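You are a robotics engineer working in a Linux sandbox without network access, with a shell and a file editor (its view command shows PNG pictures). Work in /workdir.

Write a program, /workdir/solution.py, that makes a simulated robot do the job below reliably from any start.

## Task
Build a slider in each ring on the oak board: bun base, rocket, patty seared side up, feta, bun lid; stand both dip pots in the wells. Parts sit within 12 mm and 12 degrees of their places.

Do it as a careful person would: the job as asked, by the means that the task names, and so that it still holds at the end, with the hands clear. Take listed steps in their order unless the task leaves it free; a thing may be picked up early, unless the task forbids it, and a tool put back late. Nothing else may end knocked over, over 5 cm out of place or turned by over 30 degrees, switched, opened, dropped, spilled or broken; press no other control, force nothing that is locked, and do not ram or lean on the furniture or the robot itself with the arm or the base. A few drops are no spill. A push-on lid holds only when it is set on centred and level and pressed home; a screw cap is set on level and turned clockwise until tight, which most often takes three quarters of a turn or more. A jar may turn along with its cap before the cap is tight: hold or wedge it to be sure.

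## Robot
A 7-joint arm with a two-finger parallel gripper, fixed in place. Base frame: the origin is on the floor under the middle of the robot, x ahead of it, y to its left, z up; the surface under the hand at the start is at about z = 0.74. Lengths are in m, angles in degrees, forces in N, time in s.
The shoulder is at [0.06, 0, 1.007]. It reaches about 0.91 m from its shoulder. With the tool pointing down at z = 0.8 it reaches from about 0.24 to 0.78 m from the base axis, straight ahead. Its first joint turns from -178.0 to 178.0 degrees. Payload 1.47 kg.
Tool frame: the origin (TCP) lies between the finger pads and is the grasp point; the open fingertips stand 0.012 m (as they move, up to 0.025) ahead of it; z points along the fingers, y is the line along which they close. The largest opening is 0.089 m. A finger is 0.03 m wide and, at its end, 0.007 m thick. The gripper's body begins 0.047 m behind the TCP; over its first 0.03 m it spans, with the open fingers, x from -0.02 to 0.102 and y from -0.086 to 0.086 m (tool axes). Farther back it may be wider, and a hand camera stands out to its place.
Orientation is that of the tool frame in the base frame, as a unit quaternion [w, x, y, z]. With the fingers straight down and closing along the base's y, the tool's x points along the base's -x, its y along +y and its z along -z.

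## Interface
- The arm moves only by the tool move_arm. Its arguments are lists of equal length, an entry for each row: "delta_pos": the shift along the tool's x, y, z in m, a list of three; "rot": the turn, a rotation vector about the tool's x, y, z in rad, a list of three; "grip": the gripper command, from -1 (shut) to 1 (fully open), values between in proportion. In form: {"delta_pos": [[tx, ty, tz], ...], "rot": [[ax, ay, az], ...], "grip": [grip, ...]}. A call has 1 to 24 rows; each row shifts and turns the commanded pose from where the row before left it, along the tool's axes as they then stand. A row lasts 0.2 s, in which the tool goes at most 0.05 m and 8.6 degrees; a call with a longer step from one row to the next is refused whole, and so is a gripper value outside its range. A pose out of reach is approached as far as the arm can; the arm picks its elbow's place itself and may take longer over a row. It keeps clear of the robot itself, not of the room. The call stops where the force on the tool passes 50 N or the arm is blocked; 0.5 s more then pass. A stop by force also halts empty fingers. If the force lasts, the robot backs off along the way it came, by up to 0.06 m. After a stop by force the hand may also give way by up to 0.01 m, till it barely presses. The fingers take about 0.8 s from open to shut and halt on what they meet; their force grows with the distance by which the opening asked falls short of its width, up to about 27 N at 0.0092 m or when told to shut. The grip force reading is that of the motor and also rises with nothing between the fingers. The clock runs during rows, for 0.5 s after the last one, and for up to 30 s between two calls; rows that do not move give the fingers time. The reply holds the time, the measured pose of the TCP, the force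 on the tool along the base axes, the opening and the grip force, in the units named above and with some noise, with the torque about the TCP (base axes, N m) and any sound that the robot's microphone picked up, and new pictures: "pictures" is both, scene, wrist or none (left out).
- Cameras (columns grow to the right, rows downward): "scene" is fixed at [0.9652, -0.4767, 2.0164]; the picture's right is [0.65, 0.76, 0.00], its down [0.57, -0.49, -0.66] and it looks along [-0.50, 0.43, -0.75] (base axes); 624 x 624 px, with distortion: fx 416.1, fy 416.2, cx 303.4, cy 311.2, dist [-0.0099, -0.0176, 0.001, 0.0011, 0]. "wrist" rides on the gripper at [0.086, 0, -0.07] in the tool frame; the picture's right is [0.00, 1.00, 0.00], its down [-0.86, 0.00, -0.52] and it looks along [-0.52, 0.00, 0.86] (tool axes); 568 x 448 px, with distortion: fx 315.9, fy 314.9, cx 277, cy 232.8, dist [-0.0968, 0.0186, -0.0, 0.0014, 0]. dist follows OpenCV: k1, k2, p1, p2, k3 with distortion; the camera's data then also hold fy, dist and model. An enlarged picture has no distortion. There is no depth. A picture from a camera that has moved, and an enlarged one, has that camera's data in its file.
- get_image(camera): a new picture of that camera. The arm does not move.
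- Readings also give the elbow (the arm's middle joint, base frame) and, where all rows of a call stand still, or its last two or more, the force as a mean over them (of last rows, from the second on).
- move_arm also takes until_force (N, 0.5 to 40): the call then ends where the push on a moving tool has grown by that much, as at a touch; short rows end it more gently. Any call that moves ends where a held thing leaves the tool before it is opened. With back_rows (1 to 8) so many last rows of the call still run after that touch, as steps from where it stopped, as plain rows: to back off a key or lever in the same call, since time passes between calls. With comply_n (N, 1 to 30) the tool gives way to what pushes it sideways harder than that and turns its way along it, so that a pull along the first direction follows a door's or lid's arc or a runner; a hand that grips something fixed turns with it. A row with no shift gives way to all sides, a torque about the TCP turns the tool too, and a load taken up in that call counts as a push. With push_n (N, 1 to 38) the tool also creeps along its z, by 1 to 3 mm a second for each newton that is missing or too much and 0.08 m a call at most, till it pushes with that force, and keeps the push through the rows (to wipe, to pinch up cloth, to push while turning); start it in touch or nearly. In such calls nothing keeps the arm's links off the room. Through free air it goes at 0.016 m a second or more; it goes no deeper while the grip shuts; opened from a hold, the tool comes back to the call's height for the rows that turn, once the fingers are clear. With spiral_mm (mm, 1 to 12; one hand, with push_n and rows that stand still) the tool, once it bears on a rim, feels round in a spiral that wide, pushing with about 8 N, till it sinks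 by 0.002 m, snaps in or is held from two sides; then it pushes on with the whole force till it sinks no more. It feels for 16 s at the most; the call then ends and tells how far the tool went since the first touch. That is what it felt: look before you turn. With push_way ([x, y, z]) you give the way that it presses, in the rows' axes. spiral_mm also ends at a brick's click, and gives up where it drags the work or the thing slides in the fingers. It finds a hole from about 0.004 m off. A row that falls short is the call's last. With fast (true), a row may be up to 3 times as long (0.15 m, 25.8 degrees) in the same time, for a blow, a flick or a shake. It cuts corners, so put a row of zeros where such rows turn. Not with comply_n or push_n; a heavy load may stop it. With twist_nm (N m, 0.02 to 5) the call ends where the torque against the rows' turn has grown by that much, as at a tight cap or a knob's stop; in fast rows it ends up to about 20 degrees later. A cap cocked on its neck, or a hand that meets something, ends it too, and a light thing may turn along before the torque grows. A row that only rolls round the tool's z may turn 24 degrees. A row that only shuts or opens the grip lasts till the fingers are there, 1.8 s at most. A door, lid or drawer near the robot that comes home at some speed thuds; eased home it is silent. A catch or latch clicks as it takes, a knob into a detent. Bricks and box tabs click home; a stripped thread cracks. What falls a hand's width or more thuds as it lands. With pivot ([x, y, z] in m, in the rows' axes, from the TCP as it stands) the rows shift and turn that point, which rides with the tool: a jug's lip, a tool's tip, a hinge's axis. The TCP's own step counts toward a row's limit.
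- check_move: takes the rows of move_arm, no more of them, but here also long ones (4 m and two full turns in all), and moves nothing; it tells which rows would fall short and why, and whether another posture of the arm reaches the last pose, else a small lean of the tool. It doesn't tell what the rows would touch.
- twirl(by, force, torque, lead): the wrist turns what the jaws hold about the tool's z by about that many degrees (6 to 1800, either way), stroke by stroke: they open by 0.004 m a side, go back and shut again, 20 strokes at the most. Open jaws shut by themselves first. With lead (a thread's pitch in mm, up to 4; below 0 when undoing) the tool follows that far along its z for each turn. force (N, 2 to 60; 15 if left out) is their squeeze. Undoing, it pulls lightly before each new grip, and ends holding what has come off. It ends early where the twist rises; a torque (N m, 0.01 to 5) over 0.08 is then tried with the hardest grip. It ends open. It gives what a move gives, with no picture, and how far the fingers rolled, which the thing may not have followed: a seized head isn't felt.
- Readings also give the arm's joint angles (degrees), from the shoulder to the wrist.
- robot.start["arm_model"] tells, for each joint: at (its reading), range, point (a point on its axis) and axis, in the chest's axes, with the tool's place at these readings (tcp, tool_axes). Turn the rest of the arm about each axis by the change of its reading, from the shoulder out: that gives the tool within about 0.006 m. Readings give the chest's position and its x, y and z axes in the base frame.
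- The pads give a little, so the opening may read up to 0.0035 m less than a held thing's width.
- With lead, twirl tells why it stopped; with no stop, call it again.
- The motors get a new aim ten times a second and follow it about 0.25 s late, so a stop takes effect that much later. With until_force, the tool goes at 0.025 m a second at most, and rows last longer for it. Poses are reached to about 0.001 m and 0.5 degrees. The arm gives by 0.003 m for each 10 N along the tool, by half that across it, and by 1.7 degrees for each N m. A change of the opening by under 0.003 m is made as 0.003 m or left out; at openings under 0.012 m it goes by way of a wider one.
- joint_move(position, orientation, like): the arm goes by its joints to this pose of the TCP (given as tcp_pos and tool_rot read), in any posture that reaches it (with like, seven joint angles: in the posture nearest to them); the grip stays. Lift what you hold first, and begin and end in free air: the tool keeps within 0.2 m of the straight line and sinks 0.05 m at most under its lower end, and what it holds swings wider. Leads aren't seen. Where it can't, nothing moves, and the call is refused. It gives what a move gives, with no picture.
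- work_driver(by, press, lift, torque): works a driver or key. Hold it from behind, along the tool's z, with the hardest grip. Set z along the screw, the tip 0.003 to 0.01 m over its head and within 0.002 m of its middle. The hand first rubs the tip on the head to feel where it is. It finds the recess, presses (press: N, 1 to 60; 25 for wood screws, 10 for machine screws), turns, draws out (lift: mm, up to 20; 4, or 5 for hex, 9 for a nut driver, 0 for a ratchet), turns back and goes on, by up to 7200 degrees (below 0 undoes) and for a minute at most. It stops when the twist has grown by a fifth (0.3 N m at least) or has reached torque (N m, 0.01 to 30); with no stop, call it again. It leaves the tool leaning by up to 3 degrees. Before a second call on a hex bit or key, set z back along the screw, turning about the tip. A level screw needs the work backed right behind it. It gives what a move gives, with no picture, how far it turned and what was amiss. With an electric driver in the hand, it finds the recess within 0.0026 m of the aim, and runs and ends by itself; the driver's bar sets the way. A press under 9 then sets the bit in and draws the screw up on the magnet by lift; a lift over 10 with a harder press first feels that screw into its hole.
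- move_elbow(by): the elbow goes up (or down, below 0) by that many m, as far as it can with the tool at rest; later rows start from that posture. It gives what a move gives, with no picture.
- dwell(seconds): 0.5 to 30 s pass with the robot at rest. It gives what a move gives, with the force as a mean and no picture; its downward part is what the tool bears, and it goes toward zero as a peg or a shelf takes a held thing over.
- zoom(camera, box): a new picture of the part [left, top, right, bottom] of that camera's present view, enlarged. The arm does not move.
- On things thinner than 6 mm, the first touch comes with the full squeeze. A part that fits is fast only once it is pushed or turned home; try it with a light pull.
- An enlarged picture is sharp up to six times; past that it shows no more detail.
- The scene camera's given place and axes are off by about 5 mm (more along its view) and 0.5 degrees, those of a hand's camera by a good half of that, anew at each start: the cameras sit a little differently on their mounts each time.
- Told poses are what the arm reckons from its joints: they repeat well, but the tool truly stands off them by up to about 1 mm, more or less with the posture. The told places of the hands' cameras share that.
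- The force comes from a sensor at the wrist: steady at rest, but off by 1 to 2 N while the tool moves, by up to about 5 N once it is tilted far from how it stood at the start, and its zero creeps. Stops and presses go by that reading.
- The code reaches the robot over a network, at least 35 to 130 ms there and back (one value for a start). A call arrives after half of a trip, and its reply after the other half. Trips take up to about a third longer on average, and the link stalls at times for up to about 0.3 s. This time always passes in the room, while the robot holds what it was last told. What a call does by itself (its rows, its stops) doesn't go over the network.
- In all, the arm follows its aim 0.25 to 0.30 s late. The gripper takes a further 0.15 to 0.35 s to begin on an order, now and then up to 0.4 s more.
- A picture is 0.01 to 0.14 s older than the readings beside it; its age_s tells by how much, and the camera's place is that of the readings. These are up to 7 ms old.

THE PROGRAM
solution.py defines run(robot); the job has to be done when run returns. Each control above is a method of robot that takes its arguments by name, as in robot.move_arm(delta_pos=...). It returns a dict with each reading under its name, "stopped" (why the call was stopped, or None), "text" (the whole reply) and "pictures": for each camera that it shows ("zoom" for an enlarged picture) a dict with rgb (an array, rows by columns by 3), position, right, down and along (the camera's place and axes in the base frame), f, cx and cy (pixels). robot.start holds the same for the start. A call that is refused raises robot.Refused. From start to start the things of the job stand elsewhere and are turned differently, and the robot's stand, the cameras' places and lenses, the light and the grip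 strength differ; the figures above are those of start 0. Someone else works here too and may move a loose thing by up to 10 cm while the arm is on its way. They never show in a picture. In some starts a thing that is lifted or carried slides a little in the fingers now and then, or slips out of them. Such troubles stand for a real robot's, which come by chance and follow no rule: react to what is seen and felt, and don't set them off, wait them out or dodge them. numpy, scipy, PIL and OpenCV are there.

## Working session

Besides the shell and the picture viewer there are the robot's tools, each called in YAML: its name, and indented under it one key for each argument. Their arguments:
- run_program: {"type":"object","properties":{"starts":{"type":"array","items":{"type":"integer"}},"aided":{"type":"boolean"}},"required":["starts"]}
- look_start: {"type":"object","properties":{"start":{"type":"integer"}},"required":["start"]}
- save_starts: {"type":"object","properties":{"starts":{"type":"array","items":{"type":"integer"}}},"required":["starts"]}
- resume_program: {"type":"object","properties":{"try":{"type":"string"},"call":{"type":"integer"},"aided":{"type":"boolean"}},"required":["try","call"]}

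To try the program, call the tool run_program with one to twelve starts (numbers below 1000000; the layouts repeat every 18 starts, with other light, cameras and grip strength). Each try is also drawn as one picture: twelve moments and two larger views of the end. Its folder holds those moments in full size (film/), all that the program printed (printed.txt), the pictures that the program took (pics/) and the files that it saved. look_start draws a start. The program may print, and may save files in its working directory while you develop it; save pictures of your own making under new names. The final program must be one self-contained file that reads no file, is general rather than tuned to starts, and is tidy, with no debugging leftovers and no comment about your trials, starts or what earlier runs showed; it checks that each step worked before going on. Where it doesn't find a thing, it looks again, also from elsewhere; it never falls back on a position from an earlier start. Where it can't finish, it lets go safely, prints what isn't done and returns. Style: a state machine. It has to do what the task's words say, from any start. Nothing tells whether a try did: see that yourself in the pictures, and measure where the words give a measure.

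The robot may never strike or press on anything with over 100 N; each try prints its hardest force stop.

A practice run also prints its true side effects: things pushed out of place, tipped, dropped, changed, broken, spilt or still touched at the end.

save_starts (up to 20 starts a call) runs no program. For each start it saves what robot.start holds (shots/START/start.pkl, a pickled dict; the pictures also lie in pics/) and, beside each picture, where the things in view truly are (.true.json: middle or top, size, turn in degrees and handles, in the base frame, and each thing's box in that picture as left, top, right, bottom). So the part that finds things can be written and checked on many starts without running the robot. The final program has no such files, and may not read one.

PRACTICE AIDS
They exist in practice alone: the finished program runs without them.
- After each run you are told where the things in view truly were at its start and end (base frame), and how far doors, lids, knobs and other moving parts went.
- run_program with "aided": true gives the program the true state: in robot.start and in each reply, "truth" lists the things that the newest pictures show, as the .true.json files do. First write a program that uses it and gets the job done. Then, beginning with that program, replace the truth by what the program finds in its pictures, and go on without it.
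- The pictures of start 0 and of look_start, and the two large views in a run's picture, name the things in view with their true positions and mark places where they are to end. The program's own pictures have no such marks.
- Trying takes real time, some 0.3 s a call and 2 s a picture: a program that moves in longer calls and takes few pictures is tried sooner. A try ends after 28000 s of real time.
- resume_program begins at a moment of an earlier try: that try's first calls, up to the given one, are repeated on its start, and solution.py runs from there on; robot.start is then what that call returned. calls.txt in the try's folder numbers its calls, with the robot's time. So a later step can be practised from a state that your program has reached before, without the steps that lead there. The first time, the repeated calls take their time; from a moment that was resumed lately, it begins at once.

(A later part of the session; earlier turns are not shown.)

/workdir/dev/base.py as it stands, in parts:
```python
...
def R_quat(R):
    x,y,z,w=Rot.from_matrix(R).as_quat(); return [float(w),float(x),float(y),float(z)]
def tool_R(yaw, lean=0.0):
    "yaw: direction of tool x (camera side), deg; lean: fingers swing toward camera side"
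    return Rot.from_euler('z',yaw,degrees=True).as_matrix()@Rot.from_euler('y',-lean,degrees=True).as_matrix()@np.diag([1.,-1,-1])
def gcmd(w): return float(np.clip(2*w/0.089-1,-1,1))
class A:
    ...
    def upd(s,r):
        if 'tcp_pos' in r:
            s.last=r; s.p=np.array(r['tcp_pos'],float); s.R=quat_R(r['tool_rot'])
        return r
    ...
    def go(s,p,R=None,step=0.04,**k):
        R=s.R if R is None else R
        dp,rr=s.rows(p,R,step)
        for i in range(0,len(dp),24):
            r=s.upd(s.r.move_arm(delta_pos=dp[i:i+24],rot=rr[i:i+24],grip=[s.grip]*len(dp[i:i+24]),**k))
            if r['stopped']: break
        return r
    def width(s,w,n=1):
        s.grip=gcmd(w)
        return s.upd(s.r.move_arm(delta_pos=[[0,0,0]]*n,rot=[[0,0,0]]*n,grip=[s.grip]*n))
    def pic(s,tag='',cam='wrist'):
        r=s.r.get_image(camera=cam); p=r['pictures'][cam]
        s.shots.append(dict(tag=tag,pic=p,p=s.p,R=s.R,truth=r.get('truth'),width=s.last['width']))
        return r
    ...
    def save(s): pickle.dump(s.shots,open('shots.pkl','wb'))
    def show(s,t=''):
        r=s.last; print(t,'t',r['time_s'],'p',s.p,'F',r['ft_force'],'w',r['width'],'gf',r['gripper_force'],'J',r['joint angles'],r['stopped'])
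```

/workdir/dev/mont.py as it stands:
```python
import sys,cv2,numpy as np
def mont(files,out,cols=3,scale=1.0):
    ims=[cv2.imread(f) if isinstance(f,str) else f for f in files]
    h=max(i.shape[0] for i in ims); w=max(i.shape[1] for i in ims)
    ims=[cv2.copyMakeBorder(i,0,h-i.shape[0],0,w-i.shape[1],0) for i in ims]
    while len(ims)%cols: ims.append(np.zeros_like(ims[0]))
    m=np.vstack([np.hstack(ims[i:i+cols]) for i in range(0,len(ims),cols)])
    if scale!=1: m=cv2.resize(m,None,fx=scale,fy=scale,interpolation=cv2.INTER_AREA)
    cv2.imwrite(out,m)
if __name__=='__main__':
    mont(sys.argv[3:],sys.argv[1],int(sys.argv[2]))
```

View /workdir/tmp/m1.png

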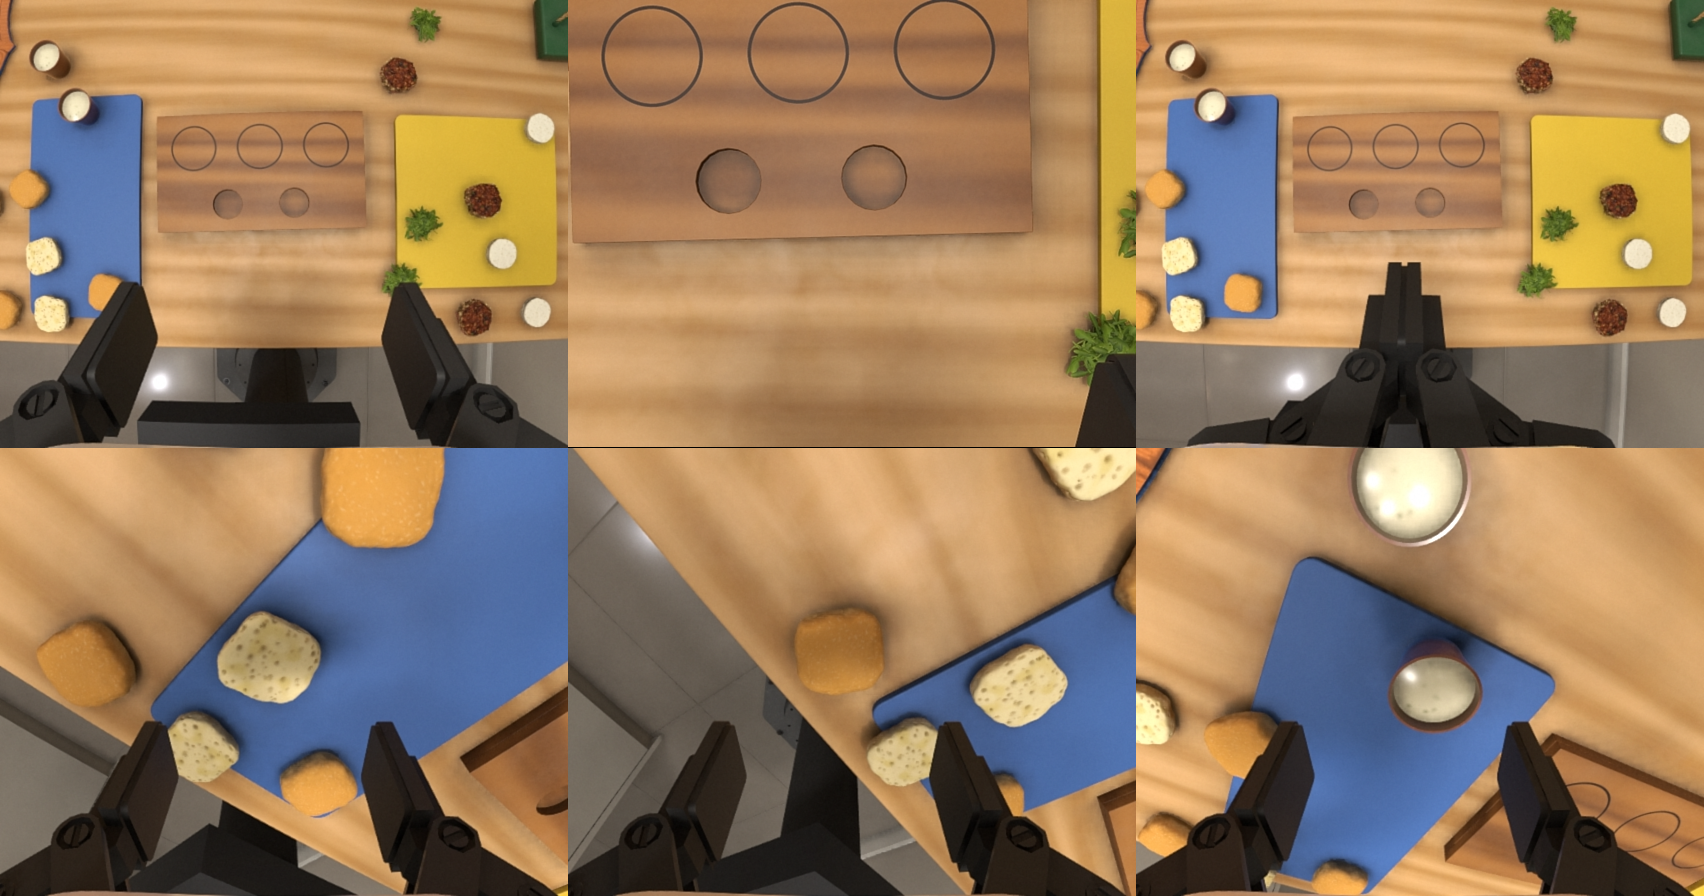

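View /workdir/tmp/m2.png

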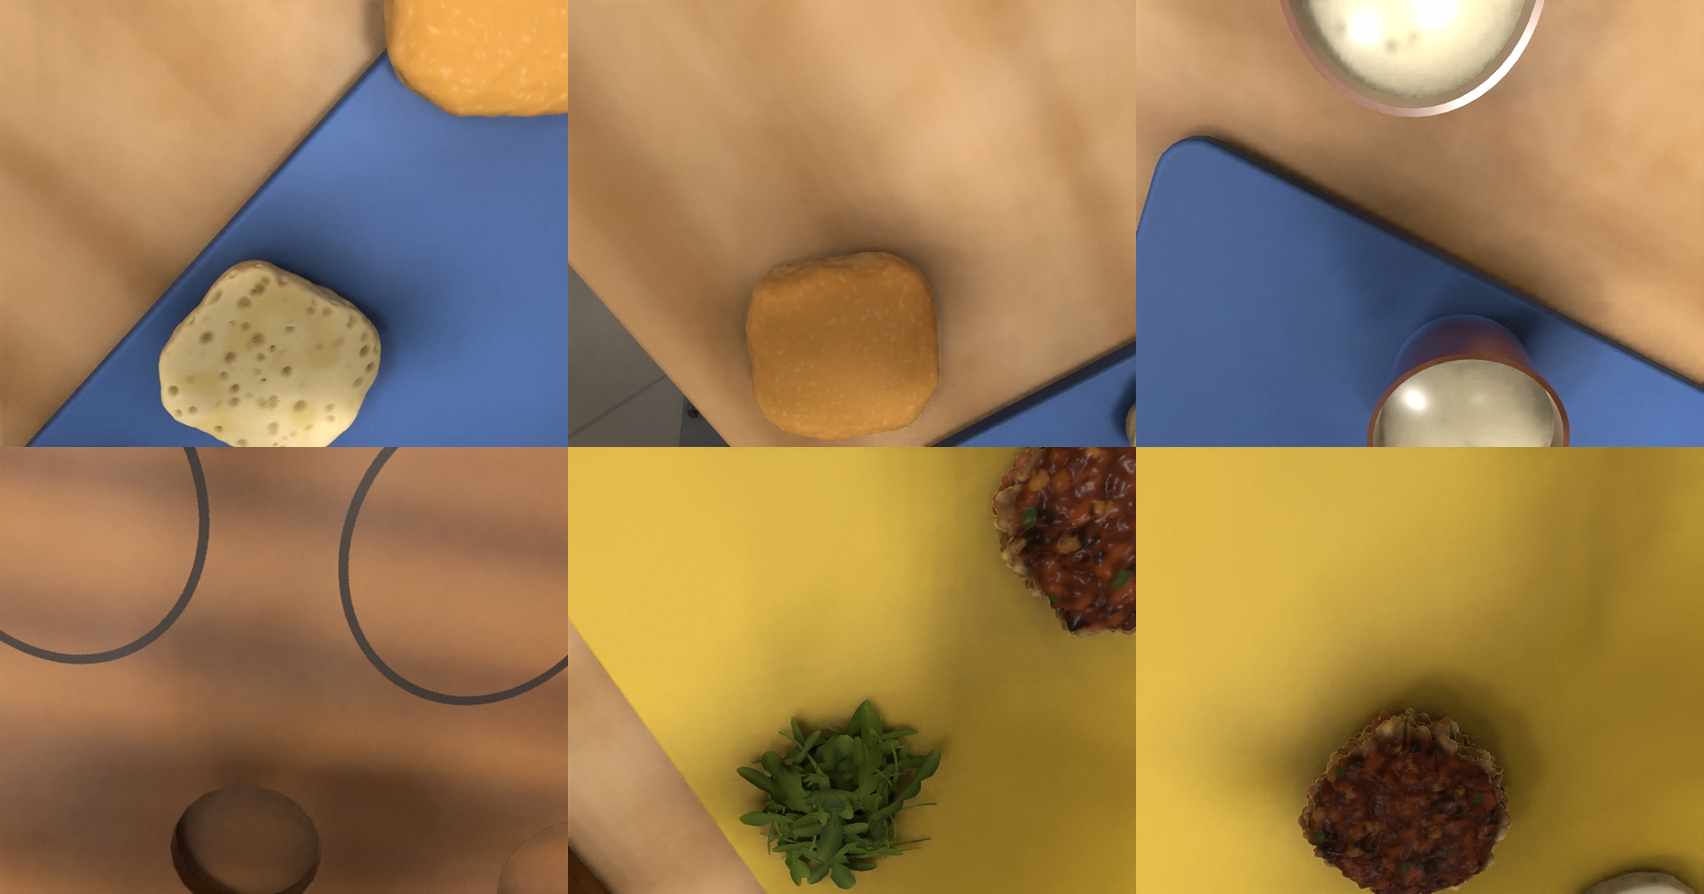

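```bash
cd /workdir; cat >> dev/base.py <<'E'
def tip(w): return 0.055*np.sqrt(1-((w/2-0.009)/0.055)**2)-0.0297
E
cat dev/base.py > solution.py; cat >> solution.py <<'E'
def near_yaw(yaw,ref,mod):
    return ref+((yaw-ref+mod/2)%mod-mod/2)
def run(robot):
    a=A(robot)
    T=robot.start['truth']
    r=a.upd(robot.joint_move(position=[0.50,0,1.0],orientation=R_quat(tool_R(0,0)),like=[0,-10,0,120,0,60,0])); a.show('jm')
    def find(name,xy):
        return min([t for t in T if t['name']==name],key=lambda t:np.hypot(t['centre'][0]-xy[0],t['centre'][1]-xy[1]))
    tests=[('bun base',(0.422,0.347),0),('bun base',(0.503,0.459),45),('bun lid',(0.368,0.247),0),('bun lid',(0.523,0.373),45),('rocket tuft',(0.467,-0.217),0),('rocket tuft',(0.384,-0.185),45),('goat patty',(0.502,-0.31),0),('goat patty',(0.693,-0.186),45),('feta slice',(0.423,-0.34),0),('feta slice',(0.615,-0.408),45)]
    for name,xy,off in tests:
        t=find(name,xy); c=np.array(t['centre']); W=t['size'][0]
        ref=np.degrees(np.arctan2(c[1],c[0]-.06)); yaw=near_yaw(t['yaw']+off,ref,90)
        z=t['foot_top_z'][0]+0.0015+tip(W)
        a.grip=gcmd(0.08)
        a.go([c[0],c[1],0.85],tool_R(yaw)); a.go([c[0],c[1],0.85],tool_R(yaw))
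        a.go([c[0],c[1],z],tool_R(yaw),step=0.02); a.go([c[0],c[1],z],tool_R(yaw))
        print(name,off,a.p-[c[0],c[1],z])
        got=None
        for w in np.arange(W+0.012,W-0.014,-0.0032):
            r=a.width(w); print('   ask %.4f'%w,r['width'],r['gripper_force'],r['ft_force'])
            if r['gripper_force']>1.0: got=w; break
        if got is not None:
            w0=got+r['gripper_force']/2900
            for d in [0.0,0.0005,0.001,0.0015,0.002]:
                a.width(w0+0.005); r=a.width(w0-d); r2=a.upd(robot.dwell(seconds=1.0)); print('   fine %.4f'%(w0-d),r['width'],r['gripper_force'],r2['width'],r2['gripper_force'],r['ft_force'])
        f0=a.upd(robot.dwell(seconds=0.5))['mean force'] if 'mean force' in a.last else None
        a.pic(name+' grasp')
        a.go([c[0],c[1],z+0.05],tool_R(yaw),step=0.02); a.show('   lifted')
        r=a.pic(name+' held'); print('   ',[ (u['centre'],u['yaw'],u['tilt']) for u in r['truth'] if u['name']==name])
        a.go([c[0],c[1],z+0.001],tool_R(yaw),step=0.02); a.width(0.08)
        a.go([c[0],c[1],0.85],tool_R(yaw))
    print(a.last.keys())
    a.save()
E
```

```text
(no output)
```

run_program:
  starts: [0]
  aided: true

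```text
start 0: the program ran to its end; ended at 400 s after 324 calls; force stops 0; side effects: none; picture: runs/004_start0/film.png
truly, at the start (base frame, m): oak tasting board middle [0.545, 0.02, 0.749], turned -89.0 degrees; bun base middle [0.334, 0.337, 0.756], turned 170.0 degrees; bun base middle [0.422, 0.347, 0.756], turned -83.0 degrees; bun base middle [0.503, 0.459, 0.748], turned -90.0 degrees; rocket tuft middle [0.384, -0.185, 0.753], turned -33.0 degrees; rocket tuft middle [0.467, -0.217, 0.753], turned -23.0 degrees; rocket tuft middle [0.781, -0.234, 0.745], turned -130.0 degrees; goat patty middle [0.327, -0.301, 0.749], turned -64.0 degrees; goat patty middle [0.502, -0.31, 0.757], turned -163.0 degrees; goat patty middle [0.693, -0.186, 0.749], turned 19.0 degrees; feta slice middle [0.423, -0.34, 0.753], turned 79.0 degrees; feta slice middle [0.33, -0.406, 0.745], turned 66.0 degrees; feta slice middle [0.615, -0.408, 0.753], turned 63.0 degrees; bun lid middle [0.368, 0.247, 0.759], turned 170.0 degrees; bun lid middle [0.336, 0.427, 0.751], turned -28.0 degrees; bun lid middle [0.523, 0.373, 0.759], turned -138.0 degrees
truly, at the end (base frame, m): oak tasting board middle [0.545, 0.02, 0.749], turned -89.0 degrees; bun base middle [0.334, 0.337, 0.756], turned 170.0 degrees; bun base middle [0.423, 0.347, 0.756], turned -84.0 degrees; bun base middle [0.503, 0.459, 0.748], turned -90.0 degrees; rocket tuft middle [0.383, -0.184, 0.753], turned -33.0 degrees; rocket tuft middle [0.468, -0.217, 0.753], turned -23.0 degrees; rocket tuft middle [0.781, -0.234, 0.745], turned -130.0 degrees; goat patty middle [0.327, -0.301, 0.749], turned -64.0 degrees; goat patty middle [0.503, -0.309, 0.757], turned -163.0 degrees;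 goat patty middle [0.693, -0.186, 0.749], turned 19.0 degrees; feta slice middle [0.423, -0.34, 0.753], turned 79.0 degrees; feta slice middle [0.33, -0.406, 0.745], turned 66.0 degrees; feta slice middle [0.615, -0.408, 0.753], turned 63.0 degrees; bun lid middle [0.367, 0.247, 0.759], turned 170.0 degrees; bun lid middle [0.336, 0.427, 0.751], turned -28.0 degrees; bun lid middle [0.522, 0.372, 0.759], turned -138.0 degrees
 ask 0.0544 0.0539 0.0 [-0.1, -0.3, 0.3]
   ask 0.0512 0.0513 0.1 [-0.2, -0.2, 0.3]
   ask 0.0480 0.0484 0.7 [-0.2, -0.2, 0.6]
   ask 0.0448 0.0455 2.1 [-0.4, -0.3, 1.1]
   fine 0.0455 0.046 2.1 0.046 1.7 [-0.3, -0.2, 1.4]
   fine 0.0450 0.046 2.5 0.0455 2.2 [-0.6, 0.0, 1.7]
   fine 0.0445 0.0455 3.0 0.0455 2.4 [-0.5, -0.1, 1.6]
   fine 0.0440 0.0455 3.5 0.0455 1.8 [-0.5, 0.0, 1.9]
   fine 0.0435 0.0444 2.8 0.0444 2.7 [-0.6, 0.2, 2.8]
   lifted t 317.5 p [ 0.6925 -0.1868  0.8137] F [-0.1, -0.3, -0.2] w 0.0444 gf 2.6 J [-17.3, 47.2, 1.3, 73.3, -1.3, 59.9, 10.7] None
    [([0.327, -0.301, 0.749], -64.0, 0), ([0.503, -0.309, 0.757], -163.0, 0), ([0.692, -0.187, 0.798], 19.0, 1)]
feta slice 0 [-0.0003  0.0003  0.0001]
   ask 0.0560 0.0561 0.0 [-0.2, -0.4, 0.2]
   ask 0.0528 0.0528 0.1 [-0.3, -0.2, 0.3]
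   ask 0.0496 0.0499 0.0 [-0.2, -0.3, 0.3]
   ask 0.0464 0.046 0.0 [-0.2, -0.3, 0.3]
   ask 0.0432 0.044 1.7 [-0.3, -0.3, 0.5]
   fine 0.0438 0.044 0.6 0.044 0.6 [-0.3, -0.3, 0.3]
   fine 0.0433 0.044 2.1 0.044 2.1 [-0.1, -0.3, 0.4]
   fine 0.0428 0.044 2.2 0.044 2.7 [-0.2, -0.4, 0.4]
   fine 0.0423 0.044 2.4 0.044 2.7 [-0.2, -0.4, 0.3]
   fine 0.0418 0.0436 4.6 0.0436 4.1 [-0.2, -0.4, 0.6]
   lifted t 356.9 p [ 0.4232 -0.34    0.823 ] F [-0.3, -0.2, -0.3] w 0.0436 gf 4.8 J [-41.8, 16.6, -1.4, 121.6, 0.6, 41.6, -32.6] None
    [([0.424, -0.34, 0.803], 79.0, 0), ([0.33, -0.406, 0.745], 66.0, 0), ([0.615, -0.408, 0.753], 63.0, 0)]
feta slice 45 [-0.0002  0.0002 -0.0007]
   ask 0.0560 0.0563 0.1 [-0.1, -0.3, 0.4]
   ask 0.0528 0.0524 0.1 [0.0, -0.3, 0.3]
   ask 0.0496 0.0493 0.1 [-0.2, -0.3, 0.4]
   ask 0.0464 0.0464 0.0 [-0.1, -0.3, 0.3]
   ask 0.0432 0.0431 0.1 [-0.2, -0.3, 0.4]
   ask 0.0400 0.0425 4.5 [-0.3, -0.2, 0.6]
   fine 0.0416 0.0425 1.2 0.0425 0.6 [-0.1, -0.3, 0.5]
   fine 0.0411 0.0425 1.8 0.0425 2.3 [-0.2, -0.1, 0.4]
   fine 0.0406 0.0425 5.4 0.0425 4.8 [-0.2, -0.3, 0.5]
   fine 0.0401 0.0425 5.1 0.0425 5.0 [-0.1, -0.4, 0.3]
   fine 0.0396 0.0425 5.0 0.0425 5.5 [-0.3, -0.2, 0.4]
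   lifted t 395.1 p [ 0.6148 -0.4076  0.8226] F [-0.1, -0.2, 0.3] w 0.0425 gf 5.3 J [-30.8, 54.4, -9.8, 59.8, 8.3, 66.5, 31.9] None
    [([0.423, -0.34, 0.753], 79.0, 0), ([0.33, -0.406, 0.745], 66.0, 0), ([0.615, -0.408, 0.804], 63.0, 1)]
dict_keys(['stopped', 'text', 'time_s', 'tcp_pos', 'tool_rot', 'ft_force', 'wrist_torque', 'width', 'gripper_force', 'joint angles', 'elbow', "joints allow a turn about the tool's z of", 'chest position', 'chest axes', 'truth', 'pictures'])
```

```bash
cd /workdir; cut -c1-200 runs/004_start0/printed.txt
```

```text
jm t 3.6 p [ 0.4997 -0.0004  1.    ] F [-0.1, -0.1, -0.1] w 0.0889 gf 0.1 J [2.8, -6.7, -2.8, 118.8, -0.2, 68.0, 0.1] None
bun base 0 [ 0.0001 -0.0005  0.0002]
   ask 0.0660 0.066 0.1 [-0.2, -0.4, 0.0]
   ask 0.0628 0.0627 0.0 [0.0, -0.2, 0.1]
   ask 0.0596 0.0601 0.1 [-0.1, -0.3, 0.0]
   ask 0.0564 0.0561 0.1 [-0.2, -0.2, 0.0]
   ask 0.0532 0.0532 0.5 [-0.3, -0.4, 0.2]
   ask 0.0500 0.0508 1.4 [-0.4, -0.4, 0.6]
   fine 0.0505 0.0513 0.5 0.0513 0.7 [-0.3, -0.5, 0.6]
   fine 0.0500 0.0504 0.7 0.0508 1.0 [-0.3, -0.3, 0.7]
   fine 0.0495 0.0499 1.0 0.0504 1.3 [0.1, -0.1, 1.8]
   fine 0.0490 0.0499 1.5 0.0499 1.7 [0.1, -0.2, 1.3]
   fine 0.0485 0.0495 1.7 0.0495 1.6 [0.1, -0.2, 1.3]
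   lifted t 38.6 p [0.4215 0.346  0.8214] F [-0.1, -0.5, -0.4] w 0.0495 gf 1.8 J [24.1, 18.5, 20.3, 120.5, -9.3, 42.4, 43.1] None
    [([0.334, 0.337, 0.756], 170.0, 0), ([0.421, 0.346, 0.805], -83.0, 0), ([0.503, 0.459, 0.748], -90.0, 0)]
bun base 45 [0.0001 0.     0.0002]
   ask 0.0660 0.0664 0.2 [0.2, -0.3, -0.5]
   ask 0.0628 0.0625 0.0 [0.1, -0.3, -0.3]
   ask 0.0596 0.0592 0.1 [0.0, -0.2, -0.3]
   ask 0.0564 0.0563 0.1 [0.0, -0.1, -0.4]
   ask 0.0532 0.0532 0.0 [0.1, -0.1, -0.4]
   ask 0.0500 0.0508 0.7 [0.1, -0.2, -0.2]
   ask 0.0468 0.0473 2.5 [0.1, -0.4, 0.7]
   fine 0.0477 0.0488 2.1 0.0484 1.6 [0.1, -0.3, 0.6]
   fine 0.0472 0.048 2.3 0.048 1.6 [0.0, -0.3, 0.9]
   fine 0.0467 0.048 2.9 0.0475 1.9 [-0.1, -0.2, 1.0]
   fine 0.0462 0.0475 2.7 0.0473 2.0 [0.1, 0.2, 1.2]
   fine 0.0457 0.0469 3.8 0.0464 2.6 [0.2, -0.3, 0.8]
   lifted t 79.3 p [0.5035 0.4584 0.8132] F [0.0, -0.1, -0.1] w 0.0464 gf 2.1 J [29.7, 44.5, 22.4, 81.6, -18.3, 57.5, 10.9] None
    [([0.334, 0.337, 0.756], 170.0, 0), ([0.423, 0.347, 0.756], -84.0, 0), ([0.504, 0.459, 0.797], -90.0, 0)]
bun lid 0 [ 0.0003 -0.001  -0.0006]
   ask 0.0660 0.066 0.1 [0.0, -0.3, 0.1]
   ask 0.0628 0.0631 0.0 [0.1, -0.2, 0.2]
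   ask 0.0596 0.0592 0.1 [0.1, -0.3, 0.0]
   ask 0.0564 0.0561 0.0 [0.0, -0.3, 0.0]
   ask 0.0532 0.0532 0.8 [0.0, -0.2, 0.3]
   ask 0.0500 0.0504 4.5 [-0.2, -0.2, 0.7]
   fine 0.0516 0.0519 0.9 0.0519 0.3 [-0.2, -0.3, 0.9]
   fine 0.0511 0.0513 0.9 0.0513 0.7 [-0.1, -0.4, 0.9]
   fine 0.0506 0.0508 0.9 0.0508 0.7 [-0.2, -0.2, 0.6]
   fine 0.0501 0.0504 1.7 0.0504 1.4 [0.1, -0.1, 0.6]
   fine 0.0496 0.0499 1.5 0.0499 1.4 [0.0, -0.3, 1.1]
   lifted t 118.5 p [0.3678 0.2473 0.8217] F [0.1, -0.1, -0.1] w 0.0495 gf 1.4 J [4.1, 0.4, 34.7, 143.7, -0.3, 35.8, -40.9] None
    [([0.368, 0.248, 0.809], 170.0, 0), ([0.336, 0.427, 0.751], -28.0, 0), ([0.523, 0.373, 0.759], -138.0, 0)]
bun lid 45 [0.0005 0.0002 0.0006]
   ask 0.0660 0.0656 0.1 [0.0, 0.0, -0.1]
   ask 0.0628 0.0625 0.0 [0.0, -0.1, -0.2]
   ask 0.0596 0.0596 0.2 [0.1, -0.1, 0.0]
   ask 0.0564 0.0563 0.1 [0.0, -0.1, 0.0]
   ask 0.0532 0.0537 0.1 [0.0, 0.0, -0.1]
   ask 0.0500 0.0499 1.0 [-0.1, -0.2, 0.5]
   ask 0.0468 0.048 2.1 [-0.1, -0.3, 0.5]
   fine 0.0475 0.0484 1.7 0.0484 1.1 [-0.1, -0.1, 0.7]
   fine 0.0470 0.048 1.9 0.048 1.4 [0.0, -0.2, 0.6]
   fine 0.0465 0.048 2.6 0.0475 0.9 [0.0, 0.0, 1.1]
   fine 0.0460 0.0473 3.9 0.0464 2.5 [-0.2, -0.1, 1.2]
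   fine 0.0455 0.0469 3.4 0.0464 2.6 [0.0, 0.0, 0.5]
   lifted t 158.7 p [0.5232 0.3732 0.8214] F [0.0, -0.3, -0.7] w 0.0464 gf 2.3 J [21.2, 35.1, 21.3, 95.5, -15.0, 52.3, 50.7] None
    [([0.367, 0.247, 0.759], 170.0, 0), ([0.336, 0.427, 0.751], -28.0, 0), ([0.523, 0.373, 0.808], -138.0, 0)]
rocket tuft 0 [ 0.      0.0003 -0.    ]
   ask 0.0620 0.0625 0.0 [-0.4, -0.1, -0.3]
   ask 0.0588 0.0583 0.0 [-0.4, -0.1, -0.5]
   ask 0.0556 0.0552 0.1 [-0.4, 0.0, -0.3]
   ask 0.0524 0.0524 0.1 [-0.4, 0.0, -0.3]
   ask 0.0492 0.0495 0.7 [-0.4, -0.1, -0.2]
   ask 0.0460 0.048 4.4 [-0.6, 0.0, 0.6]
   fine 0.0475 0.0484 1.8 0.0484 2.8 [-0.5, -0.1, 0.4]
   fine 0.0470 0.0484 2.3 0.0484 2.4 [0.1, -0.2, 1.8]
   fine 0.0465 0.0484 2.6 0.0484 2.3 [-0.2, -0.1, 2.4]
   fine 0.0460 0.048 3.3 0.048 3.5 [0.0, 0.2, 0.9]
   fine 0.0455 0.0475 4.0 0.0475 3.8 [-0.2, 0.0, 1.0]
   lifted t 197.4 p [ 0.4668 -0.2162  0.8224] F [0.0, -0.4, -0.3] w 0.0475 gf 4.3 J [-26.0, 11.0, -2.0, 129.6, 0.6, 39.4, -5.6] None
    [([0.384, -0.185, 0.753], -33.0, 0), ([0.467, -0.216, 0.802], -23.0, 0), ([0.781, -0.234, 0.745], -130.0, 0)]
rocket tuft 45 [ 0.     -0.0005  0.0005]
   ask 0.0620 0.062 0.1 [-0.2, -0.2, 0.1]
   ask 0.0588 0.0587 0.1 [-0.1, 0.0, 0.1]
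   ask 0.0556 0.0561 0.1 [-0.2, -0.1, 0.1]
   ask 0.0524 0.0528 0.1 [-0.1, -0.1, 0.1]
   ask 0.0492 0.0488 0.1 [-0.2, -0.1, 0.1]
   ask 0.0460 0.0469 2.2 [-0.3, -0.1, 0.8]
   fine 0.0468 0.0473 1.8 0.0473 1.3 [-0.3, 0.1, 0.7]
   fine 0.0463 0.0473 2.3 0.0473 2.0 [-0.4, 0.0, 0.4]
   fine 0.0458 0.0469 1.8 0.0469 2.2 [-0.3, -0.2, 0.4]
   fine 0.0453 0.0469 2.5 0.0469 1.7 [-0.4, -0.1, 0.6]
   fine 0.0448 0.0464 3.6 0.0464 3.1 [-0.4, -0.2, 0.6]
   lifted t 235.4 p [ 0.3836 -0.1857  0.8228] F [-0.1, -0.2, -0.2] w 0.0464 gf 3.9 J [-25.8, -3.5, -4.1, 147.8, -0.5, 35.7, -41.6] None
    [([0.383, -0.186, 0.803], -33.0, 0), ([0.467, -0.217, 0.753], -23.0, 0), ([0.781, -0.234, 0.745], -130.0, 0)]
goat patty 0 [ 0.0007 -0.0008 -0.    ]
   ask 0.0640 0.064 0.0 [-0.1, 0.0, 0.1]
   ask 0.0608 0.0607 0.0 [-0.3, 0.1, 0.1]
   ask 0.0576 0.0581 0.1 [-0.3, -0.1, 0.0]
   ask 0.0544 0.0539 0.0 [-0.2, 0.0, 0.1]
   ask 0.0512 0.0513 0.3 [-0.2, 0.0, 0.3]
   ask 0.0480 0.0488 0.8 [-0.4, 0.2, 0.8]
   ask 0.0448 0.046 3.4 [-0.3, 0.1, 1.0]
   fine 0.0460 0.0469 2.1 0.0469 1.6 [-0.2, -0.2, 0.2]
   fine 0.0455 0.0469 2.6 0.0469 2.2 [-0.5, 0.0, 1.4]
   fine 0.0450 0.046 2.7 0.046 2.6 [-0.3, -0.2, 1.1]
   fine 0.0445 0.046 2.3 0.046 2.6 [-0.1, -0.3, 1.9]
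   fine 0.0440 0.0455 2.8 0.0455 3.1 [-0.2, -0.4, 1.1]
   lifted t 276.6 p [ 0.5013 -0.3094  0.8216] F [-0.4, 0.0, -0.5] w 0.0455 gf 2.4 J [-26.6, 23.9, -9.1, 111.0, 5.0, 45.6, 34.3] None
    [([0.327, -0.301, 0.749], -64.0, 0), ([0.501, -0.309, 0.806], -163.0, 0), ([0.693, -0.186, 0.749], 19.0, 0)]
goat patty 45 [ 0.0001  0.0007 -0.0005]
   ask 0.0640 0.064 0.1 [-0.2, -0.3, 0.3]
   ask 0.0608 0.0612 0.1 [-0.1, -0.2, 0.2]
   ask 0.0576 0.0572 0.0 [-0.1, -0.2, 0.3]
   ask 0.0544 0.0539 0.0 [-0.1, -0.3, 0.3]
   ask 0.0512 0.0513 0.1 [-0.2, -0.2, 0.3]
   ask 0.0480 0.0484 0.7 [-0.2, -0.2, 0.6]
   ask 0.0448 0.0455 2.1 [-0.4, -0.3, 1.1]
   fine 0.0455 0.046 2.1 0.046 1.7 [-0.3, -0.2, 1.4]
   fine 0.0450 0.046 2.5 0.0455 2.2 [-0.6, 0.0, 1.7]
   fine 0.0445 0.0455 3.0 0.0455 2.4 [-0.5, -0.1, 1.6]
   fine 0.0440 0.0455 3.5 0.0455 1.8 [-0.5, 0.0, 1.9]
   fine 0.0435 0.0444 2.8 0.0444 2.7 [-0.6, 0.2, 2.8]
   lifted t 317.5 p [ 0.6925 -0.1868  0.8137] F [-0.1, -0.3, -0.2] w 0.0444 gf 2.6 J [-17.3, 47.2, 1.3, 73.3, -1.3, 59.9, 10.7] None
    [([0.327, -0.301, 0.749], -64.0, 0), ([0.503, -0.309, 0.757], -163.0, 0), ([0.692, -0.187, 0.798], 19.0, 1)]
feta slice 0 [-0.0003  0.0003  0.0001]
   ask 0.0560 0.0561 0.0 [-0.2, -0.4, 0.2]
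   ask 0.0528 0.0528 0.1 [-0.3, -0.2, 0.3]
   ask 0.0496 0.0499 0.0 [-0.2, -0.3, 0.3]
   ask 0.0464 0.046 0.0 [-0.2, -0.3, 0.3]
   ask 0.0432 0.044 1.7 [-0.3, -0.3, 0.5]
   fine 0.0438 0.044 0.6 0.044 0.6 [-0.3, -0.3, 0.3]
   fine 0.0433 0.044 2.1 0.044 2.1 [-0.1, -0.3, 0.4]
   fine 0.0428 0.044 2.2 0.044 2.7 [-0.2, -0.4, 0.4]
   fine 0.0423 0.044 2.4 0.044 2.7 [-0.2, -0.4, 0.3]
   fine 0.0418 0.0436 4.6 0.0436 4.1 [-0.2, -0.4, 0.6]
   lifted t 356.9 p [ 0.4232 -0.34    0.823 ] F [-0.3, -0.2, -0.3] w 0.0436 gf 4.8 J [-41.8, 16.6, -1.4, 121.6, 0.6, 41.6, -32.6] None
    [([0.424, -0.34, 0.803], 79.0, 0), ([0.33, -0.406, 0.745], 66.0, 0), ([0.615, -0.408, 0.753], 63.0, 0)]
feta slice 45 [-0.0002  0.0002 -0.0007]
   ask 0.0560 0.0563 0.1 [-0.1, -0.3, 0.4]
   ask 0.0528 0.0524 0.1 [0.0, -0.3, 0.3]
   ask 0.0496 0.0493 0.1 [-0.2, -0.3, 0.4]
   ask 0.0464 0.0464 0.0 [-0.1, -0.3, 0.3]
   ask 0.0432 0.0431 0.1 [-0.2, -0.3, 0.4]
   ask 0.0400 0.0425 4.5 [-0.3, -0.2, 0.6]
   fine 0.0416 0.0425 1.2 0.0425 0.6 [-0.1, -0.3, 0.5]
   fine 0.0411 0.0425 1.8 0.0425 2.3 [-0.2, -0.1, 0.4]
   fine 0.0406 0.0425 5.4 0.0425 4.8 [-0.2, -0.3, 0.5]
   fine 0.0401 0.0425 5.1 0.0425 5.0 [-0.1, -0.4, 0.3]
   fine 0.0396 0.0425 5.0 0.0425 5.5 [-0.3, -0.2, 0.4]
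   lifted t 395.1 p [ 0.6148 -0.4076  0.8226] F [-0.1, -0.2, 0.3] w 0.0425 gf 5.3 J [-30.8, 54.4, -9.8, 59.8, 8.3, 66.5, 31.9] None
    [([0.423, -0.34, 0.753], 79.0, 0), ([0.33, -0.406, 0.745], 66.0, 0), ([0.615, -0.408, 0.804], 63.0, 1)]
dict_keys(['stopped', 'text', 'time_s', 'tcp_pos', 'tool_rot', 'ft_force', 'wrist_torque', 'width', 'gripper_force', 'joint angles', 'elbow', "joints allow a turn about the tool's z of", 'chest positi
```

```bash
cd /workdir; cat dev/base.py > solution.py; cat >> solution.py <<'E'
def run(robot):
    a=A(robot)
    home=lambda: a.upd(robot.joint_move(position=[0.50,0,1.0],orientation=R_quat(tool_R(0,0)),like=[0,-7,0,119,0,68,0]))
    home(); a.show('jm')
    def chk(p,R):
        rv=Rot.from_matrix(a.R.T@R).as_rotvec()
        r=robot.check_move(delta_pos=[(a.R.T@(np.array(p)-a.p)).tolist()],rot=[rv.tolist()],grip=[1.0]); return r
    r=chk([0.5,0.1,0.9],tool_R(0)); print(r)
    r=chk([0.85,0.1,0.8],tool_R(0)); print(r)
    for rr in (0.30,0.26,0.22,0.18):
        for dy in (0,-90,90,150):
            az=-35; p=[0.06+rr*np.cos(np.radians(az)),rr*np.sin(np.radians(az)),0.765]
            print(rr,dy,chk(p,tool_R(az+dy))['text'][:200].replace('\n',' | '))
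    for lean in (0,10,20,30,40):
        lo,hi=0.7,0.95
        for k in range(6):
            rr=(lo+hi)/2; az=30; p=[0.06+rr*np.cos(np.radians(az)),rr*np.sin(np.radians(az)),0.765]
            t=chk(p,tool_R(az,lean))['text']
            if 'short' in t and 'no row' not in t.lower(): hi=rr
            else: lo=rr
        print(lean,lo,hi,t[:150])
    for dy in (0,90,-90):
        az=-35
        for rr in (0.4,0.3,0.26,0.22,0.19):
            p=[0.06+rr*np.cos(np.radians(az)),rr*np.sin(np.radians(az)),0.81]
            a.go(p,tool_R(az+dy)); a.show(f'near {dy} {rr} err {a.p-p}'); 
        a.go([0.4,-0.24,0.95],tool_R(az+dy)); a.show('back')
        home()
    seen={}
    for (x,y,yaw) in [(0.62,0.35,30),(0.62,-0.4,-30),(0.5,0.55,60),(0.68,0.1,0)]:
        a.go([x,y,1.05],tool_R(yaw,45)); a.show('look')
        r=a.pic('far')
        for t in r['truth']: seen[t['name']]=t
    for t in seen.values(): print(t)
    a.save()
E
```

```text
(no output)
```

run_program:
  starts: [6]
  aided: true

```text
start 6: the program ran to its end; ended at 60 s after 78 calls; force stops 0; side effects: none; picture: runs/005_start6/film.png
truly, at the start (base frame, m): oak tasting board middle [0.441, 0.019, 0.749], turned -85.0 degrees; bun base middle [0.24, 0.305, 0.756], turned 9.0 degrees; bun base middle [0.259, 0.461, 0.748], turned -116.0 degrees; bun base middle [0.43, 0.351, 0.756], turned -174.0 degrees; rocket tuft middle [0.246, -0.141, 0.745], turned 107.0 degrees; rocket tuft middle [0.425, -0.225, 0.753], turned -133.0 degrees; rocket tuft middle [0.534, -0.211, 0.753], turned 45.0 degrees; goat patty middle [0.307, -0.261, 0.757], turned -38.0 degrees; goat patty middle [0.402, -0.31, 0.757], turned -163.0 degrees; goat patty middle [0.667, -0.183, 0.749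], turned -16.0 degrees; feta slice middle [0.478, -0.391, 0.753], turned 164.0 degrees; feta slice middle [0.402, -0.397, 0.753], turned -103.0 degrees; feta slice middle [0.227, -0.31, 0.745], turned 19.0 degrees; bun lid middle [0.326, 0.367, 0.759], turned -2.0 degrees; bun lid middle [0.343, 0.281, 0.759], turned 173.0 degrees; bun lid middle [0.433, 0.264, 0.759], turned -94.0 degrees
truly, at the end (base frame, m): oak tasting board middle [0.441, 0.019, 0.749], turned -85.0 degrees; bun base middle [0.259, 0.461, 0.748], turned -116.0 degrees; bun base middle [0.43, 0.351, 0.756], turned -174.0 degrees; rocket tuft middle [0.246, -0.141, 0.745], turned 107.0 degrees; rocket tuft middle [0.425, -0.225, 0.753], turned -133.0 degrees; rocket tuft middle [0.534, -0.211, 0.753], turned 45.0 degrees; goat patty middle [0.307, -0.261, 0.757], turned -38.0 degrees; goat patty middle [0.402, -0.31, 0.757], turned -163.0 degrees; goat patty middle [0.667, -0.183, 0.749], turned -16.0 degrees; feta slice middle [0.478, -0.391, 0.753], turned 164.0 degrees; feta slice middle [0.402, -0.397, 0.753], turned -103.0 degrees; feta slice middle [0.227, -0.31, 0.745], turned 19.0 degrees; bun lid middle [0.326, 0.367, 0.759], turned -2.0 degrees; bun lid middle [0.343, 0.281, 0.759], turned 173.0 degrees; dip pot middle [0.611, 0.35, 0.758], turned -67.0 degrees; dip pot middle [0.506, 0.286, 0.766], turned -10.0 degrees
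-11.2, -55.1, -38.7, 181.0, -39.0, 54.2, -65.1] None
back t 26.7 p [ 0.4009 -0.2399  0.9501] F [-0.9, 0.2, -0.6] w 0.0888 gf 0.0 J [18.4, -13.9, -50.5, 128.9, -12.3, 60.9, -80.2] None
near -90 0.4 err [ 0.     -0.0009 -0.0006] t 33.2 p [ 0.3877 -0.2303  0.8094] F [-0.5, 0.5, -0.4] w 0.0888 gf 0.0 J [-21.0, 3.4, -14.1, 142.6, 1.7, 34.3, 88.5] None
near -90 0.3 err [ 0.0001  0.0002 -0.0005] t 34.5 p [ 0.3058 -0.1719  0.8095] F [-0.3, 0.4, -0.2] w 0.0888 gf 0.0 J [-22.8, -15.7, -13.4, 162.9, -6.9, 32.1, 94.9] None
near -90 0.26 err [ 0.0001  0.     -0.0004] t 35.3 p [ 0.2731 -0.1491  0.8096] F [-0.6, 0.5, -0.3] w 0.0888 gf 0.0 J [-24.9, -24.7, -12.5, 169.9, -8.9, 34.8, 96.4] None
near -90 0.22 err [-0.0002 -0.0001 -0.0002] t 36.3 p [ 0.24   -0.1263  0.8098] F [-0.6, 0.1, -0.1] w 0.0888 gf 0.1 J [-27.3, -36.9, -11.4, 177.3, -10.6, 39.6, 96.5] None
near -90 0.19 err [ 0.0003 -0.0001  0.0011] t 37.5 p [ 0.2159 -0.1091  0.8111] F [-0.1, 0.8, 0.1] w 0.0888 gf 0.1 J [-12.2, -53.8, -36.5, 180.8, -36.9, 53.3, 113.3] None
back t 39.7 p [ 0.4008 -0.2399  0.9497] F [-0.4, 0.3, -0.6] w 0.0888 gf 0.1 J [13.8, -13.1, -46.3, 129.4, -11.0, 60.2, 98.6] None
look t 45.9 p [0.6206 0.3486 1.0515] F [-1.1, 0.8, 0.3] w 0.0888 gf 0.1 J [17.7, 9.8, 14.2, 112.2, -13.9, 13.4, 12.9] None
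look t 51.2 p [ 0.6206 -0.3985  1.049 ] F [-0.6, 0.5, -0.1] w 0.0888 gf 0.0 J [-13.8, 16.2, -22.9, 104.0, 29.9, 18.0, -28.5] None
look t 56.7 p [0.5025 0.5506 1.0494] F [0.0, 0.6, 0.3] w 0.0888 gf 0.1 J [31.2, 19.6, 21.6, 100.0, 2.0, 17.6, -12.9] None
look t 60.2 p [0.679  0.0994 1.0467] F [-0.7, 0.7, 0.1] w 0.0888 gf 0.2 J [14.3, 4.0, -5.8, 119.0, -24.2, 13.3, 30.6] None
{'name': 'oak tasting board', 'centre': [0.441, 0.019, 0.749], 'size': [0.3, 0.17, 0.018], 'yaw': -85.0, 'tilt': 0, 'foot_top_z': [0.74, 0.758]}
{'name': 'bun base', 'centre': [0.43, 0.351, 0.756], 'size': [0.054, 0.054, 0.016], 'yaw': -174.0, 'tilt': 0, 'foot_top_z': [0.748, 0.764]}
{'name': 'rocket tuft', 'centre': [0.534, -0.211, 0.753], 'size': [0.05, 0.05, 0.01], 'yaw': 45.0, 'tilt': 20, 'foot_top_z': [0.736, 0.77]}
{'name': 'goat patty', 'centre': [0.667, -0.183, 0.749], 'size': [0.052, 0.052, 0.018], 'yaw': -16.0, 'tilt': 0, 'foot_top_z': [0.74, 0.758]}
{'name': 'feta slice', 'centre': [0.227, -0.31, 0.745], 'size': [0.044, 0.044, 0.011], 'yaw': 19.0, 'tilt': 0, 'foot_top_z': [0.74, 0.751]}
{'name': 'bun lid', 'centre': [0.433, 0.264, 0.759], 'size': [0.054, 0.054, 0.022], 'yaw': -94.0, 'tilt': 0, 'foot_top_z': [0.748, 0.769]}
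```

```bash
cd /workdir; cut -c1-330 runs/005_start6/printed.txt | head -50; cd runs/005_start6/pics;  python3 /workdir/dev/mont.py /workdir/tmp/m1.png 2 $(ls *wrist.png | tail -4)
```

```text
jm t 3.2 p [0.5003 0.0004 1.0002] F [-0.1, -0.3, 0.0] w 0.0888 gf 0.1 J [-6.7, -6.6, 6.4, 118.7, 0.8, 68.1, -0.9] None
{'stopped': None, 'text': 'every row is in reach', 'every row is in reach': '', 'truth': [{'name': 'oak tasting board', 'centre': [0.441, 0.019, 0.749], 'size': [0.3, 0.17, 0.018], 'yaw': -85.0, 'tilt': 0, 'foot_top_z': [0.74, 0.758]}, {'name': 'bun base', 'centre': [0.24, 0.305, 0.756], 'size': [0.054, 0.054, 0.016], 'yaw': 9.0
{'stopped': None, 'text': 'would fall short: row 1 (row 1: the arm is stretched; short by 0.088 m and 0.0 degrees; no clear posture reaches the last pose from here)', 'would fall short': 'row 1 (row 1: the arm is stretched; short by 0.088 m and 0.0 degrees; no clear posture reaches the last pose from here)', 'truth': [{'name': '
0.3 0 every row is in reach
0.3 -90 every row is in reach
0.3 90 every row is in reach
0.3 150 every row is in reach
0.26 0 every row is in reach
0.26 -90 every row is in reach
0.26 90 every row is in reach
0.26 150 every row is in reach
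0.22 0 every row is in reach
0.22 -90 every row is in reach
0.22 90 every row is in reach
0.22 150 every row is in reach
0.18 0 every row is in reach
0.18 -90 would fall short: row 1 (row 1: the arm would meet the robot's body; short by 0.015 m and 5.0 degrees; another posture of the arm reaches the last pose)
0.18 90 every row is in reach
0.18 150 every row is in reach
0 0.72734375 0.73125 every row is in reach
10 0.76640625 0.7703125 every row is in reach
20 0.80546875 0.809375 every row is in reach
30 0.8328125 0.83671875 would fall short: row 1 (row 1: the arm is stretched; short by 0.004 m and 0.0 degrees; no clear posture reaches the last pose from here)
40 0.85625 0.86015625 would fall short: row 1 (row 1: the arm is stretched; short by 0.004 m and 0.0 degrees; no clear posture reaches the last pose from here)
near 0 0.4 err [-0.0016 -0.0004 -0.0008] t 9.5 p [ 0.3861 -0.2298  0.8092] F [-0.6, 0.3, -0.5] w 0.0888 gf 0.1 J [-17.2, 3.1, -18.0, 143.1, 2.3, 34.0, -1.6] None
near 0 0.3 err [ 0.001   0.0002 -0.0001] t 10.7 p [ 0.3067 -0.1719  0.8099] F [-0.3, 0.2, -0.1] w 0.0888 gf 0.0 J [-19.4, -15.7, -17.2, 162.5, -8.3, 32.6, 5.8] None
near 0 0.26 err [-0.0007  0.      0.0003] t 11.7 p [ 0.2723 -0.1491  0.8103] F [-0.2, 0.0, -0.1] w 0.0888 gf 0.1 J [-22.3, -25.4, -15.5, 170.0, -12.0, 35.0, 8.3] None
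near 0 0.22 err [ 0.001 -0.    -0.001] t 12.5 p [ 0.2412 -0.1262  0.809 ] F [0.0, 0.3, -0.2] w 0.0888 gf 0.1 J [-24.8, -36.5, -14.9, 177.0, -13.3, 39.5, 8.8] None
near 0 0.19 err [-0.001   0.0003  0.0002] t 13.7 p [ 0.2146 -0.1087  0.8102] F [-0.1, 0.0, -0.3] w 0.0888 gf 0.1 J [-10.8, -55.4, -39.3, 181.0, -39.9, 54.6, 25.3] None
back t 15.7 p [ 0.4026 -0.2393  0.9509] F [0.2, -0.3, 0.5] w 0.0888 gf 0.1 J [19.9, -14.2, -51.5, 128.8, -13.2, 61.0, 10.5] None
near 90 0.4 err [ 0.0007 -0.0011 -0.0016] t 20.2 p [ 0.3884 -0.2305  0.8084] F [0.0, 0.2, -0.3] w 0.0888 gf 0.2 J [-11.9, 3.6, -23.1, 142.9, 2.9, 33.6, -92.4] None
near 90 0.3 err [0.0005 0.0003 0.0002] t 21.4 p [ 0.3062 -0.1718  0.8102] F [0.0, 0.3, -0.4] w 0.0888 gf 0.1 J [-15.1, -16.1, -21.9, 162.3, -11.0, 33.2, -82.0] None
near 90 0.26 err [0.0005 0.0003 0.0007] t 22.5 p [ 0.2735 -0.1488  0.8107] F [0.0, 0.2, -0.1] w 0.0888 gf 0.1 J [-18.3, -25.7, -20.3, 169.6, -15.0, 35.7, -79.5] None
near 90 0.22 err [-0.0006 -0.0002 -0.001 ] t 23.6 p [ 0.2396 -0.1264  0.809 ] F [-0.2, 0.1, -0.2] w 0.0888 gf 0.2 J [-22.0, -37.3, -19.0, 177.0, -17.9, 40.3, -78.6] None
near 90 0.19 err [-0.0001  0.0006  0.0008] t 24.6 p [ 0.2155 -0.1084  0.8108] F [0.1, 0.6, 0.1] w 0.0888 gf 0.1 J [-11.2, -55.1, -38.7, 181.0, -39.0, 54.2, -65.1] None
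back t 26.7 p [ 0.4009 -0.2399  0.9501] F [-0.9, 0.2, -0.6] w 0.0888 gf 0.0 J [18.4, -13.9, -50.5, 128.9, -12.3, 60.9, -80.2] None
near -90 0.4 err [ 0.     -0.0009 -0.0006] t 33.2 p [ 0.3877 -0.2303  0.8094] F [-0.5, 0.5, -0.4] w 0.0888 gf 0.0 J [-21.0, 3.4, -14.1, 142.6, 1.7, 34.3, 88.5] None
near -90 0.3 err [ 0.0001  0.0002 -0.0005] t 34.5 p [ 0.3058 -0.1719  0.8095] F [-0.3, 0.4, -0.2] w 0.0888 gf 0.0 J [-22.8, -15.7, -13.4, 162.9, -6.9, 32.1, 94.9] None
near -90 0.26 err [ 0.0001  0.     -0.0004] t 35.3 p [ 0.2731 -0.1491  0.8096] F [-0.6, 0.5, -0.3] w 0.0888 gf 0.0 J [-24.9, -24.7, -12.5, 169.9, -8.9, 34.8, 96.4] None
near -90 0.22 err [-0.0002 -0.0001 -0.0002] t 36.3 p [ 0.24   -0.1263  0.8098] F [-0.6, 0.1, -0.1] w 0.0888 gf 0.1 J [-27.3, -36.9, -11.4, 177.3, -10.6, 39.6, 96.5] None
near -90 0.19 err [ 0.0003 -0.0001  0.0011] t 37.5 p [ 0.2159 -0.1091  0.8111] F [-0.1, 0.8, 0.1] w 0.0888 gf 0.1 J [-12.2, -53.8, -36.5, 180.8, -36.9, 53.3, 113.3] None
back t 39.7 p [ 0.4008 -0.2399  0.9497] F [-0.4, 0.3, -0.6] w 0.0888 gf 0.1 J [13.8, -13.1, -46.3, 129.4, -11.0, 60.2, 98.6] None
look t 45.9 p [0.6206 0.3486 1.0515] F [-1.1, 0.8, 0.3] w 0.0888 gf 0.1 J [17.7, 9.8, 14.2, 112.2, -13.9, 13.4, 12.9] None
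look t 51.2 p [ 0.6206 -0.3985  1.049 ] F [-0.6, 0.5, -0.1] w 0.0888 gf 0.0 J [-13.8, 16.2, -22.9, 104.0, 29.9, 18.0, -28.5] None
look t 56.7 p [0.5025 0.5506 1.0494] F [0.0, 0.6, 0.3] w 0.0888 gf 0.1 J [31.2, 19.6, 21.6, 100.0, 2.0, 17.6, -12.9] None
look t 60.2 p [0.679  0.0994 1.0467] F [-0.7, 0.7, 0.1] w 0.0888 gf 0.2 J [14.3, 4.0, -5.8, 119.0, -24.2, 13.3, 30.6] None
{'name': 'oak tasting board', 'centre': [0.441, 0.019, 0.749], 'size': [0.3, 0.17, 0.018], 'yaw': -85.0, 'tilt': 0, 'foot_top_z': [0.74, 0.758]}
{'name': 'bun base', 'centre': [0.43, 0.351, 0.756], 'size': [0.054, 0.054, 0.016], 'yaw': -174.0, 'tilt': 0, 'foot_top_z': [0.748, 0.764]}
{'name': 'rocket tuft', 'centre': [0.534, -0.211, 0.753], 'size': [0.05, 0.05, 0.01], 'yaw': 45.0, 'tilt': 20, 'foot_top_z': [0.736, 0.77]}
{'name': 'goat patty', 'centre': [0.667, -0.183, 0.749], 'size': [0.052, 0.052, 0.018], 'yaw': -16.0, 'tilt': 0, 'foot_top_z': [0.74, 0.758]}
```

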